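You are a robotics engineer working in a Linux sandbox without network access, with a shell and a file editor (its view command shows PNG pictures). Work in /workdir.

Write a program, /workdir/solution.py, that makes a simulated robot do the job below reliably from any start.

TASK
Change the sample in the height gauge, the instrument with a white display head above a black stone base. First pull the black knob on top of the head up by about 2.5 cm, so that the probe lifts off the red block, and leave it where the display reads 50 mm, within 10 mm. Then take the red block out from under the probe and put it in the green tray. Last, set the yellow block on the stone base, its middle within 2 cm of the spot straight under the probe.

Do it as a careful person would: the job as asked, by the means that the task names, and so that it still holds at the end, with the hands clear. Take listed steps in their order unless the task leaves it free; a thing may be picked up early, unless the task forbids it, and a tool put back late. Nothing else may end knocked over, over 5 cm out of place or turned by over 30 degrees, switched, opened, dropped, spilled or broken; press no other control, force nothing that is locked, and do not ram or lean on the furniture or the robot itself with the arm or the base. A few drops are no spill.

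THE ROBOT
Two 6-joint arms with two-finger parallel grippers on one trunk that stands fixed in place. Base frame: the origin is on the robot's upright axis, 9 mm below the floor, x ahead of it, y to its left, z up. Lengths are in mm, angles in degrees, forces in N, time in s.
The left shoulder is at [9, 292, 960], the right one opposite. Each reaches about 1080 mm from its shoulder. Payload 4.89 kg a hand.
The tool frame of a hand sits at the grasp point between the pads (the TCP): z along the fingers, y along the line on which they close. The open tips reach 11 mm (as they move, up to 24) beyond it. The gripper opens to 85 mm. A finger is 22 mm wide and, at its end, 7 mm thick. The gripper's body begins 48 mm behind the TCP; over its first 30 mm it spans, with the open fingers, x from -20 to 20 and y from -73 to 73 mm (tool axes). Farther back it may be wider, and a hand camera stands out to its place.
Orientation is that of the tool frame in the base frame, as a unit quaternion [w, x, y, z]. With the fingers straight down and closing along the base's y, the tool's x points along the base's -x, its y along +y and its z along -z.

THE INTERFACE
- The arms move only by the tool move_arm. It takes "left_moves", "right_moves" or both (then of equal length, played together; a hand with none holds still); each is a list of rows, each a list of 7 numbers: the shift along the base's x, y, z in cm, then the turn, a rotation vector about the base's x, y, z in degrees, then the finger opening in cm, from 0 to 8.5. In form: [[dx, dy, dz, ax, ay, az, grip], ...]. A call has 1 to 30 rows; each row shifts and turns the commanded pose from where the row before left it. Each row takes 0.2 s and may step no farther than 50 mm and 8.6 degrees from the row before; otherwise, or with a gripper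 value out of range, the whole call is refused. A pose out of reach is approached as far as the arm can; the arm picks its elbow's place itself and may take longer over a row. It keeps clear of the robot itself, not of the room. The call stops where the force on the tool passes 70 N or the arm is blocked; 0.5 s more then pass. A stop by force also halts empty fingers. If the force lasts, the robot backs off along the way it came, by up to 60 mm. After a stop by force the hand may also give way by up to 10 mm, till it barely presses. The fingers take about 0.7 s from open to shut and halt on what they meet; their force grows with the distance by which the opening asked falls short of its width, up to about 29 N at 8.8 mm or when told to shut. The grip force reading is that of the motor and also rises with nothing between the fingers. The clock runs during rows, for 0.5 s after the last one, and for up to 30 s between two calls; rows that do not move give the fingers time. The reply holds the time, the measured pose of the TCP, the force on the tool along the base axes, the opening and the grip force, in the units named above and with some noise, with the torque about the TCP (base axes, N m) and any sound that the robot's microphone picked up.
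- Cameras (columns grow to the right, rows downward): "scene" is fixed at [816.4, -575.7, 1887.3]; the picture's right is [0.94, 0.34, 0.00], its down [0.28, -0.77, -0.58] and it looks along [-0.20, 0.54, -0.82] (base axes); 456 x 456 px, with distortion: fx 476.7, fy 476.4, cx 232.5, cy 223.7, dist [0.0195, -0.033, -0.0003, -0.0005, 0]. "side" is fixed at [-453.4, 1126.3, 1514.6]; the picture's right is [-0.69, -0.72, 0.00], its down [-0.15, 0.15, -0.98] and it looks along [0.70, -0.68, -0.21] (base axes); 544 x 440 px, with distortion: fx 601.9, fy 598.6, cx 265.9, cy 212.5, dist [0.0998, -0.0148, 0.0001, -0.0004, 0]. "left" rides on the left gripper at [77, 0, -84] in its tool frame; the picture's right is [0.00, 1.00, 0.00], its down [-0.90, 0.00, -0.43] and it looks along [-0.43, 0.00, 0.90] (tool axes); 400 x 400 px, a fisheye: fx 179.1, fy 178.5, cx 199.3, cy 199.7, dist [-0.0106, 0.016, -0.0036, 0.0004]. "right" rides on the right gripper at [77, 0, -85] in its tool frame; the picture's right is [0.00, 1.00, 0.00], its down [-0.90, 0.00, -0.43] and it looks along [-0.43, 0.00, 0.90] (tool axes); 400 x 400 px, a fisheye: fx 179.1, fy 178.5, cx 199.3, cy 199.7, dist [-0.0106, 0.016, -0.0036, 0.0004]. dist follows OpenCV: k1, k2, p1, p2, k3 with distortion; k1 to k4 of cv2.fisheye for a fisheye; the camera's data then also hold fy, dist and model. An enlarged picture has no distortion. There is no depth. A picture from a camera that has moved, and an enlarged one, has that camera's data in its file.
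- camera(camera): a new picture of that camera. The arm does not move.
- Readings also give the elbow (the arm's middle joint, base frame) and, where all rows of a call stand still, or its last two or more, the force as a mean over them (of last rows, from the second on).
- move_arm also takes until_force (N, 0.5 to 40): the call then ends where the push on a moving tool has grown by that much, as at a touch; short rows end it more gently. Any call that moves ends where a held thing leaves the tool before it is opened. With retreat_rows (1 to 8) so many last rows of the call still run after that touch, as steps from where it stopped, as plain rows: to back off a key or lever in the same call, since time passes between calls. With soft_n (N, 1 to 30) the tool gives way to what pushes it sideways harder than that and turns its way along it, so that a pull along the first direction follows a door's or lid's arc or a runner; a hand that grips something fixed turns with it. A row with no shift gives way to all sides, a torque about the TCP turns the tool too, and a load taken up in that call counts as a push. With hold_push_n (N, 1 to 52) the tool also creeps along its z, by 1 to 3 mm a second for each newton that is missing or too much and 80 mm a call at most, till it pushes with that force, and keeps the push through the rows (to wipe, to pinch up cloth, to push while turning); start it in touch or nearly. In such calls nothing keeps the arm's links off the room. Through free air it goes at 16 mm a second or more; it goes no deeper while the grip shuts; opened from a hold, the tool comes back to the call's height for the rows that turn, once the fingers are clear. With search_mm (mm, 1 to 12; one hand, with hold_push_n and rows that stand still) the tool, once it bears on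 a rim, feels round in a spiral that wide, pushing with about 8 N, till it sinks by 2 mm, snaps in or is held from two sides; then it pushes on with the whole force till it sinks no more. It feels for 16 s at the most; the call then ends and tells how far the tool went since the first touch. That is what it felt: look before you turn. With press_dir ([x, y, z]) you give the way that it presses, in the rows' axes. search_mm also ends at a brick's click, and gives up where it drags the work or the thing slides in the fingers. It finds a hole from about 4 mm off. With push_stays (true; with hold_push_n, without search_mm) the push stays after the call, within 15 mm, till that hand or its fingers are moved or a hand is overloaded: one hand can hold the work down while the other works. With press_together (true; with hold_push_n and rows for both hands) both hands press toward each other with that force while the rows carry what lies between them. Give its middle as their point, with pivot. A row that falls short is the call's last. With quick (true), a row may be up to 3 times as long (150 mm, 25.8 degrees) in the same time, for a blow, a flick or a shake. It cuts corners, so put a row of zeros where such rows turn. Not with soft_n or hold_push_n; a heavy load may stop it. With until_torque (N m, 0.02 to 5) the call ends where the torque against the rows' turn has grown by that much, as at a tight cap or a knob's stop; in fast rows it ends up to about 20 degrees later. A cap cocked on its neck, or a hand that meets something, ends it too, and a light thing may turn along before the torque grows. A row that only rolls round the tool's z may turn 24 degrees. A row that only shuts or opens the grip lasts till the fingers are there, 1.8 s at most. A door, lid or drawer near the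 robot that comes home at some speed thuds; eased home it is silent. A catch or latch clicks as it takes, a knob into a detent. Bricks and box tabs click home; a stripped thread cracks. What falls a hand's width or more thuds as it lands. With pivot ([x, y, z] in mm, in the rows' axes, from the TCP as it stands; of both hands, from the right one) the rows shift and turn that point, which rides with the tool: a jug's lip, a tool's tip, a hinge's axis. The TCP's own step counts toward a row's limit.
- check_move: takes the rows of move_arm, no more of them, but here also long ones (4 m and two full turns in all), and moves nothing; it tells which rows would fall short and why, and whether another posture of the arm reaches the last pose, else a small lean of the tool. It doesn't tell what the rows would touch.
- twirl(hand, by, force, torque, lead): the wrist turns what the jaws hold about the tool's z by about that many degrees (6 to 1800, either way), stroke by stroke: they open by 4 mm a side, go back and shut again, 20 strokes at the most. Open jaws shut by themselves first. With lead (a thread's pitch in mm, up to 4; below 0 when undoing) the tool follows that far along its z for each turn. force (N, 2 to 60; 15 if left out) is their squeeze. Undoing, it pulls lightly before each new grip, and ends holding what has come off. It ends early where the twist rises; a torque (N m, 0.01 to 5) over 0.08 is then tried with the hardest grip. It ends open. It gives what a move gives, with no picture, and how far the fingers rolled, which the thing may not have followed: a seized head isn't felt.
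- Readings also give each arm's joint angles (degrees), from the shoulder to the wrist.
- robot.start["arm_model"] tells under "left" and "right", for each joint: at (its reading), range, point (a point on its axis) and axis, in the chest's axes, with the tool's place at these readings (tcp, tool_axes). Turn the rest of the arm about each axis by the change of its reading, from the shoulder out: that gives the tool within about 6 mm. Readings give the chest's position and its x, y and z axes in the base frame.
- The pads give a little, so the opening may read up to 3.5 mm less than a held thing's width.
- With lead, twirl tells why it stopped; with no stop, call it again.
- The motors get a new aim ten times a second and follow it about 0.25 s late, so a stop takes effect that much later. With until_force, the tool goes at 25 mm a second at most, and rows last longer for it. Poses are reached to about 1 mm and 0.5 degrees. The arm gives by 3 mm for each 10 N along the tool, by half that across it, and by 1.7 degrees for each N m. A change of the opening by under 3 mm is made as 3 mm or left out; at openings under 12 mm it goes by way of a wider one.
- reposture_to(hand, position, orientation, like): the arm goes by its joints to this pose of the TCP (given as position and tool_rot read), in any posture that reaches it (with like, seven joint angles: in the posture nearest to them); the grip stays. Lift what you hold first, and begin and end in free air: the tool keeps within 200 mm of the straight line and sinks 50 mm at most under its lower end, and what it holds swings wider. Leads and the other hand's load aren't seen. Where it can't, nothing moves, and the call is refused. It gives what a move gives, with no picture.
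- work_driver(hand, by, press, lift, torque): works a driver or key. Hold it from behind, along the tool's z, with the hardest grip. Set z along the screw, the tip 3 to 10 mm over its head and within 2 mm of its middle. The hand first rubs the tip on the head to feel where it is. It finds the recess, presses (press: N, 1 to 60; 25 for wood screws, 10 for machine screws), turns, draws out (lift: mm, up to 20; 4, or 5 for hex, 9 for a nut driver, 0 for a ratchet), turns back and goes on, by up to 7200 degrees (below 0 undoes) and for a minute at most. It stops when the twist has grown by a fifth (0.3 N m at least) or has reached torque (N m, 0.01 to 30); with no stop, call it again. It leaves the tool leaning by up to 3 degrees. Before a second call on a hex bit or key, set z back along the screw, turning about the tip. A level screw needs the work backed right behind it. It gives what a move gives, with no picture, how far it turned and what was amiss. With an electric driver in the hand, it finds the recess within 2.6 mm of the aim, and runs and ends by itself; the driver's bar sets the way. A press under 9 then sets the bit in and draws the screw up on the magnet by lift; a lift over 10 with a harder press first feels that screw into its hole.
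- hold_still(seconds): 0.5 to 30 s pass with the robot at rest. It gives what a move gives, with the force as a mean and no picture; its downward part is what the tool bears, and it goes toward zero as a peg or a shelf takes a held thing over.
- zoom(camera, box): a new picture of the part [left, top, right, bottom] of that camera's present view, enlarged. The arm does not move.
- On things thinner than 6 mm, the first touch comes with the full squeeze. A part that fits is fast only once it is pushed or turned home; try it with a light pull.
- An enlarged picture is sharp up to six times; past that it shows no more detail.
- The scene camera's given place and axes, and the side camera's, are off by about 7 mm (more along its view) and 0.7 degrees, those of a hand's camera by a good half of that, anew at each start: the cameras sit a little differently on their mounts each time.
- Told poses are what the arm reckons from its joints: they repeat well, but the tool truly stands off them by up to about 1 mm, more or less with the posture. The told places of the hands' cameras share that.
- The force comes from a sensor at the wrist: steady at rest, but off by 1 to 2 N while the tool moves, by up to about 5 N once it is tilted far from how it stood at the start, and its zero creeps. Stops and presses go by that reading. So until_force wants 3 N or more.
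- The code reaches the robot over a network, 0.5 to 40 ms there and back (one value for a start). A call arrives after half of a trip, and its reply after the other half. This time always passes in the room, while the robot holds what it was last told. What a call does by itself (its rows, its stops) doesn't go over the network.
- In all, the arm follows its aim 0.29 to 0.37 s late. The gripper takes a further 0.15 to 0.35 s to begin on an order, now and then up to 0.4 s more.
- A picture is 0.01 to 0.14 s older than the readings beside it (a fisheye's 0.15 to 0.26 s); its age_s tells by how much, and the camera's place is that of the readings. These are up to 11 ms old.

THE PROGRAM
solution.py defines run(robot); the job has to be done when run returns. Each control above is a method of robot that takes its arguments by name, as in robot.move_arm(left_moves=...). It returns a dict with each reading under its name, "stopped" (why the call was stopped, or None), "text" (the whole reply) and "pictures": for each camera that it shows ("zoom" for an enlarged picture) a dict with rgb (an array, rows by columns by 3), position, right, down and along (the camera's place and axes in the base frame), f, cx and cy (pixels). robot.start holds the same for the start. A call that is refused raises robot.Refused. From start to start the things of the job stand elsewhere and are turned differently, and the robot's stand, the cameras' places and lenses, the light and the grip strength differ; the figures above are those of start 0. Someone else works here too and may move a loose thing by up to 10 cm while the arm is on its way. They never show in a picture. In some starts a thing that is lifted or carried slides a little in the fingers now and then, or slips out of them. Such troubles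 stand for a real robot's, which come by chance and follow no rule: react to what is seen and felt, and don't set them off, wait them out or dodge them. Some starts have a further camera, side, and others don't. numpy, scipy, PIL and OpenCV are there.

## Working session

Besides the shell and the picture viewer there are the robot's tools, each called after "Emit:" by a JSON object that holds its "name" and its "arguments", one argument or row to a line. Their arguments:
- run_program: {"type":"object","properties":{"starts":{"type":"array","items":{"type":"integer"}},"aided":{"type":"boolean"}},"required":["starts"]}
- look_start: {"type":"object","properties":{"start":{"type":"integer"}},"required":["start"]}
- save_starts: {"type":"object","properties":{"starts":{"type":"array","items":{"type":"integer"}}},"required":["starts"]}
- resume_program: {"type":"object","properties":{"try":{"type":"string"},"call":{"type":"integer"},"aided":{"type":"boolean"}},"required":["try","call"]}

Start 0 reads:
clock: 0.0
left_position: [353.5, 160.4, 1303.9]
left_tool_rot: [0.0, 0.0, 1.0, 0.0]
left_ft_force: [0.0, 0.0, 0.0]
left_moment: [0.0, 0.0, 0.0]
left_opening: 85.1
left_grasp_force: 0.1
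left_joint angles: [21.5, -11.6, 0.0, 76.0, 64.4, 90.0, 21.5]
left_elbow: [-21.9, 445.0, 1375.9]
right_position: [352.4, -162.2, 1303.3]
right_tool_rot: [0.0, 0.0, 1.0, 0.0]
right_ft_force: [0.0, 0.0, 0.0]
right_moment: [0.0, 0.0, 0.0]
right_opening: 85.1
right_grasp_force: 0.1
right_joint angles: [21.2, -11.9, 0.0, 76.3, 64.4, 90.0, 21.2]
right_elbow: [-24.0, -445.0, 1376.1]
chest position: [-0.1, 0.1, 960.0]
chest axes: [[1.0, 0.0003, 0.0], [-0.0003, 1.0, 0.0], [0.0, 0.0, 1.0]]
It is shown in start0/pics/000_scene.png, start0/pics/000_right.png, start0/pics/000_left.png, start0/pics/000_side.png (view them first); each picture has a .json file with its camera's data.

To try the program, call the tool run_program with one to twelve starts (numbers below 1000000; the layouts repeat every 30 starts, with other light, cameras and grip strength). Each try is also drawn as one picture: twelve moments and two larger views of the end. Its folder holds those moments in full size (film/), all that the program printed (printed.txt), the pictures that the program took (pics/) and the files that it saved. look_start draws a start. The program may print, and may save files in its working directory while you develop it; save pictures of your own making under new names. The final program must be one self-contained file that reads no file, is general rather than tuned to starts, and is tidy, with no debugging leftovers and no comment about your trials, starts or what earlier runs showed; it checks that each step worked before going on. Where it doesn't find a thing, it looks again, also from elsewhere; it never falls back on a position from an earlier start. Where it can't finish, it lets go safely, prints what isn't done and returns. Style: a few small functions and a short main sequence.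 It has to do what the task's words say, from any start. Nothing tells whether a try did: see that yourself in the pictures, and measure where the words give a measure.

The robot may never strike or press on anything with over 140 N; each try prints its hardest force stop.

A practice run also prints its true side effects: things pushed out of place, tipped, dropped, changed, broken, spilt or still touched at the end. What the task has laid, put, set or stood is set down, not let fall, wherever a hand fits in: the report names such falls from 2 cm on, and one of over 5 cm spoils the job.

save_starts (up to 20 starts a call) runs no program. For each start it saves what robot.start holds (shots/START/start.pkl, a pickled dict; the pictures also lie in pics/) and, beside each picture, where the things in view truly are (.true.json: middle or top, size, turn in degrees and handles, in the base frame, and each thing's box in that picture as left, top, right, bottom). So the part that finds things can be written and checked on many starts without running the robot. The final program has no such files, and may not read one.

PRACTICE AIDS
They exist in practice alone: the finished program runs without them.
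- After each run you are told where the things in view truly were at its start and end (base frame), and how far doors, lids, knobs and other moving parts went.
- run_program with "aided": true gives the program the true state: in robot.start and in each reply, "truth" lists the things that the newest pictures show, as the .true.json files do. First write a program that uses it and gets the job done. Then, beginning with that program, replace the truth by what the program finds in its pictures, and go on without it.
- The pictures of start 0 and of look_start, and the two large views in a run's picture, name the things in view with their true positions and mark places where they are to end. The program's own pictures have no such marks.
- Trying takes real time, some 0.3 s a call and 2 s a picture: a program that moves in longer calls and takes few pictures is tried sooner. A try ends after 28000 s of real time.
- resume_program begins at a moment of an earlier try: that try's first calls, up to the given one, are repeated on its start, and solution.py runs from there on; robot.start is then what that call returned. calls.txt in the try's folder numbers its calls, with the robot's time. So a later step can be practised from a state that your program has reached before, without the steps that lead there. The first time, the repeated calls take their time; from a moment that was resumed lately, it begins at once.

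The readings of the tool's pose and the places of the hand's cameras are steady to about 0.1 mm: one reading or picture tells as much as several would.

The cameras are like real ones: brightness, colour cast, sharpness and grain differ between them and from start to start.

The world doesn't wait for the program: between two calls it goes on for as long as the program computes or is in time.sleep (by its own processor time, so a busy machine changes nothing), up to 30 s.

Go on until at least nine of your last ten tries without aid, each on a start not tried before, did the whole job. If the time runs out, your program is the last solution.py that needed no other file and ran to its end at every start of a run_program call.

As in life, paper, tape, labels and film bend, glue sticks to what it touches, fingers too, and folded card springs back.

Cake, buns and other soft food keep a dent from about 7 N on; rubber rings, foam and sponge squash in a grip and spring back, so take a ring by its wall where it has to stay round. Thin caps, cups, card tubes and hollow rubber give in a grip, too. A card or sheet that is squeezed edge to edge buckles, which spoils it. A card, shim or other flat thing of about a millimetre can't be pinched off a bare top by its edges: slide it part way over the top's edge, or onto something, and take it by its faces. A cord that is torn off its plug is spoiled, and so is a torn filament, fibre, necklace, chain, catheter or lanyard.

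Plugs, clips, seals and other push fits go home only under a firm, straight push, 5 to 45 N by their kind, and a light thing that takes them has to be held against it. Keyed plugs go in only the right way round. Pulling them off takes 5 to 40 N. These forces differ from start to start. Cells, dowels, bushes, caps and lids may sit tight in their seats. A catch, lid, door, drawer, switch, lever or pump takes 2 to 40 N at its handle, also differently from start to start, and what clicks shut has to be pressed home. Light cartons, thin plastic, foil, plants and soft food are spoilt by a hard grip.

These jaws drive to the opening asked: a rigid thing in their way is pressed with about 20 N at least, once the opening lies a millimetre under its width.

```bash
cd /workdir; ls -laR . | head -50; cat start0/pics/*.json; nproc; python3 -V
```

```text
.:
total 16
drwxr-xr-x  4 agent agent 4096 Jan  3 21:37 .
drwxr-xr-x 22 root  root  4096 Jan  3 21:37 ..
drwxr-xr-x  2 agent agent 4096 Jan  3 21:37 pics
drwxr-xr-x  3 agent agent 4096 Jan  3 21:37 start0

./pics:
total 8
drwxr-xr-x 2 agent agent 4096 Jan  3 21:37 .
drwxr-xr-x 4 agent agent 4096 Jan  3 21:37 ..

./start0:
total 12
drwxr-xr-x 3 agent agent 4096 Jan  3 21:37 .
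drwxr-xr-x 4 agent agent 4096 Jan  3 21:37 ..
drwxr-xr-x 2 agent agent 4096 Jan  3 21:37 pics

./start0/pics:
total 1152
drwxr-xr-x 2 agent agent   4096 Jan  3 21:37 .
drwxr-xr-x 3 agent agent   4096 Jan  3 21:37 ..
-rw-r--r-- 1 agent agent    269 Jan  1  1970 000_left.json
-rw-r--r-- 1 agent agent 248825 Jan  1  1970 000_left.png
-rw-r--r-- 1 agent agent    268 Jan  1  1970 000_right.json
-rw-r--r-- 1 agent agent 208850 Jan  1  1970 000_right.png
-rw-r--r-- 1 agent agent    274 Jan  1  1970 000_scene.json
-rw-r--r-- 1 agent agent 293262 Jan  1  1970 000_scene.png
-rw-r--r-- 1 agent agent    275 Jan  1  1970 000_side.json
-rw-r--r-- 1 agent agent 400268 Jan  1  1970 000_side.png
{"position": [276.5, 161.0, 1388.0], "right": [-0.0011, 1.0, 0.0001], "down": [0.9022, 0.0011, 0.4313], "along": [0.4313, 0.0005, -0.9022], "f": 179.1, "cx": 199.3, "cy": 199.7, "fy": 178.5, "dist": [-0.0106, 0.016, -0.0036, 0.0004], "model": "fisheye", "age_s": 0.209}{"position": [276.1, -162.8, 1387.8], "right": [-0.0017, 1.0, 0.0003], "down": [0.9024, 0.0015, 0.431], "along": [0.431, 0.0011, -0.9024], "f": 179.1, "cx": 199.3, "cy": 199.7, "fy": 178.5, "dist": [-0.0106, 0.016, -0.0036, 0.0004], "model": "fisheye", "age_s": 0.246}{"position": [816.4, -575.7, 1887.3], "right": [0.9401, 0.3409, 0.0], "down": [0.2785, -0.768, -0.5767], "along": [-0.1966, 0.5422, -0.8169], "f": 476.7, "cx": 232.5, "cy": 223.7, "fy": 476.4, "dist": [0.0195, -0.033, -0.0003, -0.0005, 0], "model": "radial", "age_s": 0.082}{"position": [-453.4, 1126.3, 1514.6], "right": [-0.695, -0.719, 0.0], "down": [-0.1517, 0.1466, -0.9775], "along": [0.7028, -0.6793, -0.211], "f": 601.9, "cx": 265.9, "cy": 212.5, "fy": 598.6, "dist": [0.0998, -0.0148, 0.0001, -0.0004, 0], "model": "radial", "age_s": 0.078}2
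Python 3.13.15
```

View /workdir/start0/pics/000_scene.png

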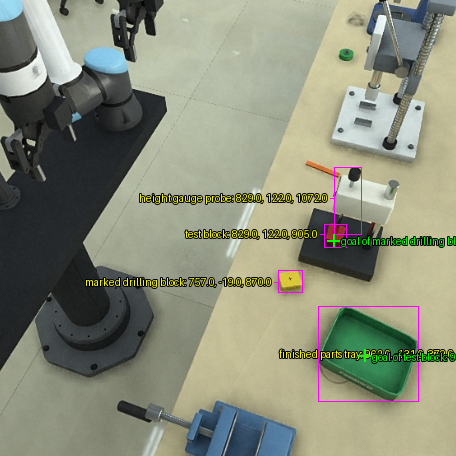

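View /workdir/start0/pics/000_right.png

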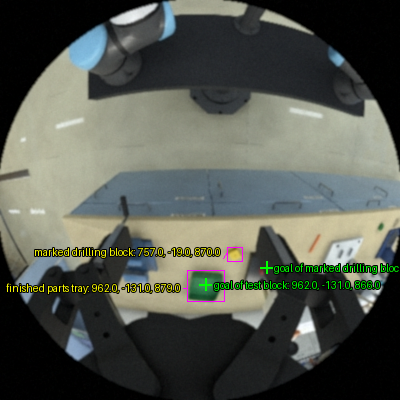

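View /workdir/start0/pics/000_left.png

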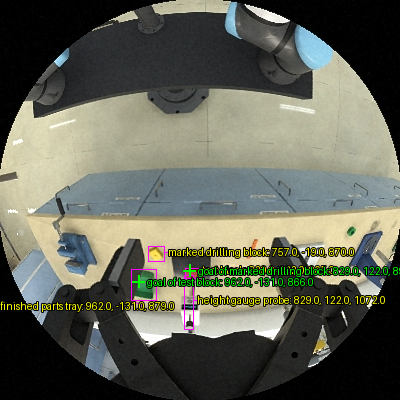

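View /workdir/start0/pics/000_side.png

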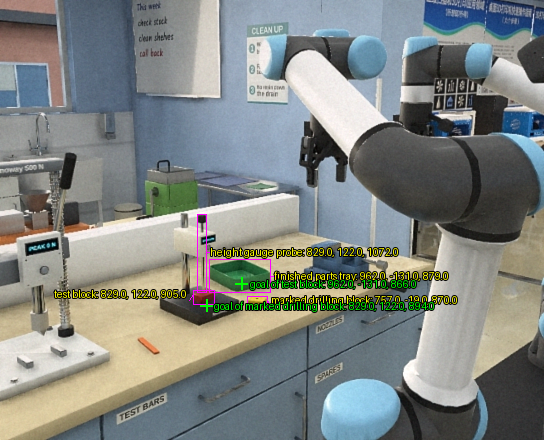

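Emit:
{"name": "save_starts", "arguments": {
  "starts": [0,1,2,3,4,5,6,7,8,9,10,11,12,13,14,15,16,17,18,19]
}}

```text
shots/0: start.pkl, pics/000_scene.true.json, pics/000_right.true.json, pics/000_left.true.json, pics/000_side.true.json
shots/1: start.pkl, pics/000_scene.true.json, pics/000_right.true.json, pics/000_left.true.json, pics/000_side.true.json
shots/2: start.pkl, pics/000_scene.true.json, pics/000_right.true.json, pics/000_left.true.json, pics/000_side.true.json
shots/3: start.pkl, pics/000_scene.true.json, pics/000_right.true.json, pics/000_left.true.json, pics/000_side.true.json
shots/4: start.pkl, pics/000_scene.true.json, pics/000_right.true.json, pics/000_left.true.json, pics/000_side.true.json
shots/5: start.pkl, pics/000_scene.true.json, pics/000_right.true.json, pics/000_left.true.json, pics/000_side.true.json
shots/6: start.pkl, pics/000_scene.true.json, pics/000_right.true.json, pics/000_left.true.json, pics/000_side.true.json
shots/7: start.pkl, pics/000_scene.true.json, pics/000_right.true.json, pics/000_left.true.json, pics/000_side.true.json
shots/8: start.pkl, pics/000_scene.true.json, pics/000_right.true.json, pics/000_left.true.json, pics/000_side.true.json
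shots/9: start.pkl, pics/000_scene.true.json, pics/000_right.true.json, pics/000_left.true.json, pics/000_side.true.json
shots/10: start.pkl, pics/000_scene.true.json, pics/000_right.true.json, pics/000_left.true.json, pics/000_side.true.json
shots/11: start.pkl, pics/000_scene.true.json, pics/000_right.true.json, pics/000_left.true.json, pics/000_side.true.json
shots/12: start.pkl, pics/000_scene.true.json, pics/000_right.true.json, pics/000_left.true.json, pics/000_side.true.json
shots/13: start.pkl, pics/000_scene.true.json, pics/000_right.true.json, pics/000_left.true.json, pics/000_side.true.json
shots/14: start.pkl, pics/000_scene.true.json, pics/000_right.true.json, pics/000_left.true.json, pics/000_side.true.json
shots/15: start.pkl, pics/000_scene.true.json, pics/000_right.true.json, pics/000_left.true.json, pics/000_side.true.json
shots/16: start.pkl, pics/000_scene.true.json, pics/000_right.true.json, pics/000_left.true.json, pics/000_side.true.json
shots/17: start.pkl, pics/000_scene.true.json, pics/000_right.true.json, pics/000_left.true.json, pics/000_side.true.json
shots/18: start.pkl, pics/000_scene.true.json, pics/000_right.true.json, pics/000_left.true.json, pics/000_side.true.json
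shots/19: start.pkl, pics/000_scene.true.json, pics/000_right.true.json, pics/000_left.true.json, pics/000_side.true.json
```

Emit:
{"name": "save_starts", "arguments": {
  "starts": [20,21,22,23,24,25,26,27,28,29]
}}

```text
shots/20: start.pkl, pics/000_scene.true.json, pics/000_right.true.json, pics/000_left.true.json, pics/000_side.true.json
shots/21: start.pkl, pics/000_scene.true.json, pics/000_right.true.json, pics/000_left.true.json, pics/000_side.true.json
shots/22: start.pkl, pics/000_scene.true.json, pics/000_right.true.json, pics/000_left.true.json, pics/000_side.true.json
shots/23: start.pkl, pics/000_scene.true.json, pics/000_right.true.json, pics/000_left.true.json, pics/000_side.true.json
shots/24: start.pkl, pics/000_scene.true.json, pics/000_right.true.json, pics/000_left.true.json, pics/000_side.true.json
shots/25: start.pkl, pics/000_scene.true.json, pics/000_right.true.json, pics/000_left.true.json, pics/000_side.true.json
shots/26: start.pkl, pics/000_scene.true.json, pics/000_right.true.json, pics/000_left.true.json, pics/000_side.true.json
shots/27: start.pkl, pics/000_scene.true.json, pics/000_right.true.json, pics/000_left.true.json, pics/000_side.true.json
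shots/28: start.pkl, pics/000_scene.true.json, pics/000_right.true.json, pics/000_left.true.json, pics/000_side.true.json
shots/29: start.pkl, pics/000_scene.true.json, pics/000_right.true.json, pics/000_left.true.json, pics/000_side.true.json
```

```bash
cd /workdir; ls shots/0/pics; cat shots/0/pics/*.true.json; python3 -c "
import pickle
s=pickle.load(open('shots/0/start.pkl','rb'))
for k,v in s.items():
    if k=='pictures':
        for c,p in v.items(): print(c,{a:(b if a!='rgb' else b.shape) for a,b in p.items()})
    else: print(k,repr(v))
"
```

```text
000_left.json
000_left.png
000_left.true.json
000_right.json
000_right.png
000_right.true.json
000_scene.json
000_scene.png
000_scene.true.json
000_side.json
000_side.png
000_side.true.json
{"time_s": 0.0, "things": [{"name": "height gauge probe", "centre": [829.0, 122.0, 1072.0], "handles": [[829.0, 122.0, 1132.0]], "moves": "slides", "axis": [0.0, 0.0, -1.0], "now": 46.4, "shut_open": [0.0, 70.0], "box": [184, 275, 193, 329]}, {"name": "test block", "centre": [829.0, 122.0, 905.0], "size": [50.0, 40.0, 22.0], "yaw": -89.0, "tilt": 0, "foot_top_z": [894.0, 916.0], "box": [185, 268, 198, 278]}, {"name": "finished parts tray", "centre": [962.0, -131.0, 879.0], "size": [179.0, 140.0, 40.0], "yaw": -9.0, "tilt": 0, "foot_top_z": [859.0, 899.0], "box": [131, 269, 156, 300]}, {"name": "marked drilling block", "centre": [757.0, -19.0, 870.0], "size": [50.0, 40.0, 22.0], "yaw": 30.0, "tilt": 0, "foot_top_z": [859.0, 881.0], "box": [148, 246, 164, 261]}, {"name": "height gauge anvil", "top": [829.0, 122.0, 894.0], "size": [100.0, 100.0], "yaw": -89.0}]}{"time_s": 0.0, "things": [{"name": "height gauge probe", "centre": [829.0, 122.0, 1072.0], "handles": [[829.0, 122.0, 1132.0]], "moves": "slides", "axis": [0.0, 0.0, -1.0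], "now": 46.4, "shut_open": [0.0, 70.0]}, {"name": "test block", "centre": [829.0, 122.0, 905.0], "size": [50.0, 40.0, 22.0], "yaw": -89.0, "tilt": 0, "foot_top_z": [894.0, 916.0]}, {"name": "finished parts tray", "centre": [962.0, -131.0, 879.0], "size": [179.0, 140.0, 40.0], "yaw": -9.0, "tilt": 0, "foot_top_z": [859.0, 899.0], "box": [187, 270, 224, 301]}, {"name": "marked drilling block", "centre": [757.0, -19.0, 870.0], "size": [50.0, 40.0, 22.0], "yaw": 30.0, "tilt": 0, "foot_top_z": [859.0, 881.0], "box": [227, 247, 242, 261]}, {"name": "height gauge anvil", "top": [829.0, 122.0, 894.0], "size": [100.0, 100.0], "yaw": -89.0}]}{"time_s": 0.0, "things": [{"name": "height gauge probe", "centre": [829.0, 122.0, 1072.0], "handles": [[829.0, 122.0, 1132.0]], "moves": "slides", "axis": [0.0, 0.0, -1.0], "now": 46.4, "shut_open": [0.0, 70.0], "box": [334, 167, 361, 234]}, {"name": "test block", "centre": [829.0, 122.0, 905.0], "size": [50.0, 40.0, 22.0], "yaw": -89.0, "tilt": 0, "foot_top_z": [894.0, 916.0], "box": [324, 224, 346, 247]}, {"name": "finished parts tray", "centre": [962.0, -131.0, 879.0], "size": [179.0, 140.0, 40.0], "yaw": -9.0, "tilt": 0, "foot_top_z": [859.0, 899.0], "box": [318, 306, 418, 401]}, {"name": "marked drilling block", "centre": [757.0, -19.0, 870.0], "size": [50.0, 40.0, 22.0], "yaw": 30.0, "tilt": 0, "foot_top_z": [859.0, 881.0], "box": [278, 270, 302, 292]}, {"name": "height gauge anvil", "top": [829.0, 122.0, 894.0], "size": [100.0, 100.0], "yaw": -89.0}]}{"time_s": 0.0, "things": [{"name": "height gauge probe", "centre": [829.0, 122.0, 1072.0], "handles": [[829.0, 122.0, 1132.0]], "moves": "slides", "axis": [0.0, 0.0, -1.0], "now": 46.4, "shut_open": [0.0, 70.0], "box": [197, 214, 206, 292]}, {"name": "test block", "centre": [829.0, 122.0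, 905.0], "size": [50.0, 40.0, 22.0], "yaw": -89.0, "tilt": 0, "foot_top_z": [894.0, 916.0], "box": [193, 290, 214, 304]}, {"name": "finished parts tray", "centre": [962.0, -131.0, 879.0], "size": [179.0, 140.0, 40.0], "yaw": -9.0, "tilt": 0, "foot_top_z": [859.0, 899.0], "box": [209, 259, 270, 292]}, {"name": "marked drilling block", "centre": [757.0, -19.0, 870.0], "size": [50.0, 40.0, 22.0], "yaw": 30.0, "tilt": 0, "foot_top_z": [859.0, 881.0], "box": [247, 296, 267, 309]}, {"name": "height gauge anvil", "top": [829.0, 122.0, 894.0], "size": [100.0, 100.0], "yaw": -89.0}]}stopped None
text 'clock: 0.0\nleft_position: [353.5, 160.4, 1303.9]\nleft_tool_rot: [0.0, 0.0, 1.0, 0.0]\nleft_ft_force: [0.0, 0.0, 0.0]\nleft_moment: [0.0, 0.0, 0.0]\nleft_opening: 85.1\nleft_grasp_force: 0.1\nleft_joint angles: [21.5, -11.6, 0.0, 76.0, 64.4, 90.0, 21.5]\nleft_elbow: [-21.9, 445.0, 1375.9]\nright_position: [352.4, -162.2, 1303.3]\nright_tool_rot: [0.0, 0.0, 1.0, 0.0]\nright_ft_force: [0.0, 0.0, 0.0]\nright_moment: [0.0, 0.0, 0.0]\nright_opening: 85.1\nright_grasp_force: 0.1\nright_joint angles: [21.2, -11.9, 0.0, 76.3, 64.4, 90.0, 21.2]\nright_elbow: [-24.0, -445.0, 1376.1]\nchest position: [-0.1, 0.1, 960.0]\nchest axes: [[1.0, 0.0003, 0.0], [-0.0003, 1.0, 0.0], [0.0, 0.0, 1.0]]'
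clock 0.0
left_position [353.5, 160.4, 1303.9]
left_tool_rot [0.0, 0.0, 1.0, 0.0]
left_ft_force [0.0, 0.0, 0.0]
left_moment [0.0, 0.0, 0.0]
left_opening 85.1
left_grasp_force 0.1
left_joint angles [21.5, -11.6, 0.0, 76.0, 64.4, 90.0, 21.5]
left_elbow [-21.9, 445.0, 1375.9]
right_position [352.4, -162.2, 1303.3]
right_tool_rot [0.0, 0.0, 1.0, 0.0]
right_ft_force [0.0, 0.0, 0.0]
right_moment [0.0, 0.0, 0.0]
right_opening 85.1
right_grasp_force 0.1
right_joint angles [21.2, -11.9, 0.0, 76.3, 64.4, 90.0, 21.2]
right_elbow [-24.0, -445.0, 1376.1]
chest position [-0.1, 0.1, 960.0]
chest axes [[1.0, 0.0003, 0.0], [-0.0003, 1.0, 0.0], [0.0, 0.0, 1.0]]
scene {'position': array([ 816.4, -575.7, 1887.3]), 'right': array([0.9401, 0.3409, 0.    ]), 'down': array([ 0.2785, -0.768 , -0.5767]), 'along': array([-0.1966,  0.5422, -0.8169]), 'f': 476.7, 'cx': 232.5, 'cy': 223.7, 'fy': 476.4, 'dist': array([ 0.0195, -0.033 , -0.0003, -0.0005,  0.    ]), 'model': 'radial', 'age_s': 0.082, 'rgb': (456, 456, 3)}
right {'position': array([ 276.1, -162.8, 1387.8]), 'right': array([-1.7e-03,  1.0e+00,  3.0e-04]), 'down': array([0.9024, 0.0015, 0.431 ]), 'along': array([ 0.431 ,  0.0011, -0.9024]), 'f': 179.1, 'cx': 199.3, 'cy': 199.7, 'fy': 178.5, 'dist': array([-0.0106,  0.016 , -0.0036,  0.0004]), 'model': 'fisheye', 'age_s': 0.246, 'rgb': (400, 400, 3)}
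left {'position': array([ 276.5,  161. , 1388. ]), 'right': array([-1.1e-03,  1.0e+00,  1.0e-04]), 'down': array([0.9022, 0.0011, 0.4313]), 'along': array([ 4.313e-01,  5.000e-04, -9.022e-01]), 'f': 179.1, 'cx': 199.3, 'cy': 199.7, 'fy': 178.5, 'dist': array([-0.0106,  0.016 , -0.0036,  0.0004]), 'model': 'fisheye', 'age_s': 0.209, 'rgb': (400, 400, 3)}
side {'position': array([-453.4, 1126.3, 1514.6]), 'right': array([-0.695, -0.719,  0.   ]), 'down': array([-0.1517,  0.1466, -0.9775]), 'along': array([ 0.7028, -0.6793, -0.211 ]), 'f': 601.9, 'cx': 265.9, 'cy': 212.5, 'fy': 598.6, 'dist': array([ 0.0998, -0.0148,  0.0001, -0.0004,  0.    ]), 'model': 'radial', 'age_s': 0.078, 'rgb': (440, 544, 3)}
arm_model {'left': {'at': [21.52, -11.58, 0.0, 75.96, 64.4, 89.98, 21.53], 'range': [[-170.0, 170.0], [-95.0, 112.0], [0.0, 0.0], [2.0, 164.0], [-66.0, 273.0], [-170.0, 170.0], [-175.0, 175.0]], 'point': [[60.0, 420.0, 0.0], [9.4, 291.6, 0.0], [9.4, 291.6, 0.0], [-21.9, 444.8, 416.3], [306.9, 315.1, 585.9], [260.3, 197.0, 585.9], [353.3, 160.2, 485.9]], 'axis': [[0.0, 0.0, -1.0], [0.3669, 0.9303, 0.0], [0.0, 0.0, 0.0], [0.3669, 0.9303, 0.0], [-0.3669, -0.9303, 0.0], [0.9303, -0.3669, 0.0004], [-0.0003, 0.0004, 1.0]], 'slides': [False, False, False, False, False, False, False], 'tcp': [353.4, 160.2, 343.8], 'tool_axes': [[-1.0, -0.0001, -0.0003], [-0.0001, 1.0, -0.0004], [0.0003, -0.0004, -1.0]]}, 'right': {'at': [21.25, -11.89, 0.0, 76.27, 64.37, 89.98, 21.22], 'range': [[-170.0, 170.0], [-95.0, 112.0], [0.0, 0.0], [2.0, 164.0], [-66.0, 273.0], [-170.0, 170.0], [-175.0, 175.0]], 'point': [[60.0, -420.0, 0.0], [10.0, -291.4, 0.0], [10.0, -291.4, 0.0], [-24.2, -445.2, 415.9], [305.3, -317.1, 585.4], [259.2, -198.8, 585.4], [352.4, -162.5, 485.4]], 'axis': [[0.0, 0.0, 1.0], [-0.3624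, 0.932, 0.0], [0.0, 0.0, 0.0], [-0.3624, 0.932, 0.0], [0.3624, -0.932, 0.0], [-0.932, -0.3624, 0.0001], [-0.0002, 0.0003, -1.0]], 'slides': [False, False, False, False, False, False, False], 'tcp': [352.4, -162.5, 343.4], 'tool_axes': [[-1.0, -0.0004, 0.0002], [-0.0004, 1.0, 0.0003], [-0.0002, 0.0003, -1.0]]}}
```

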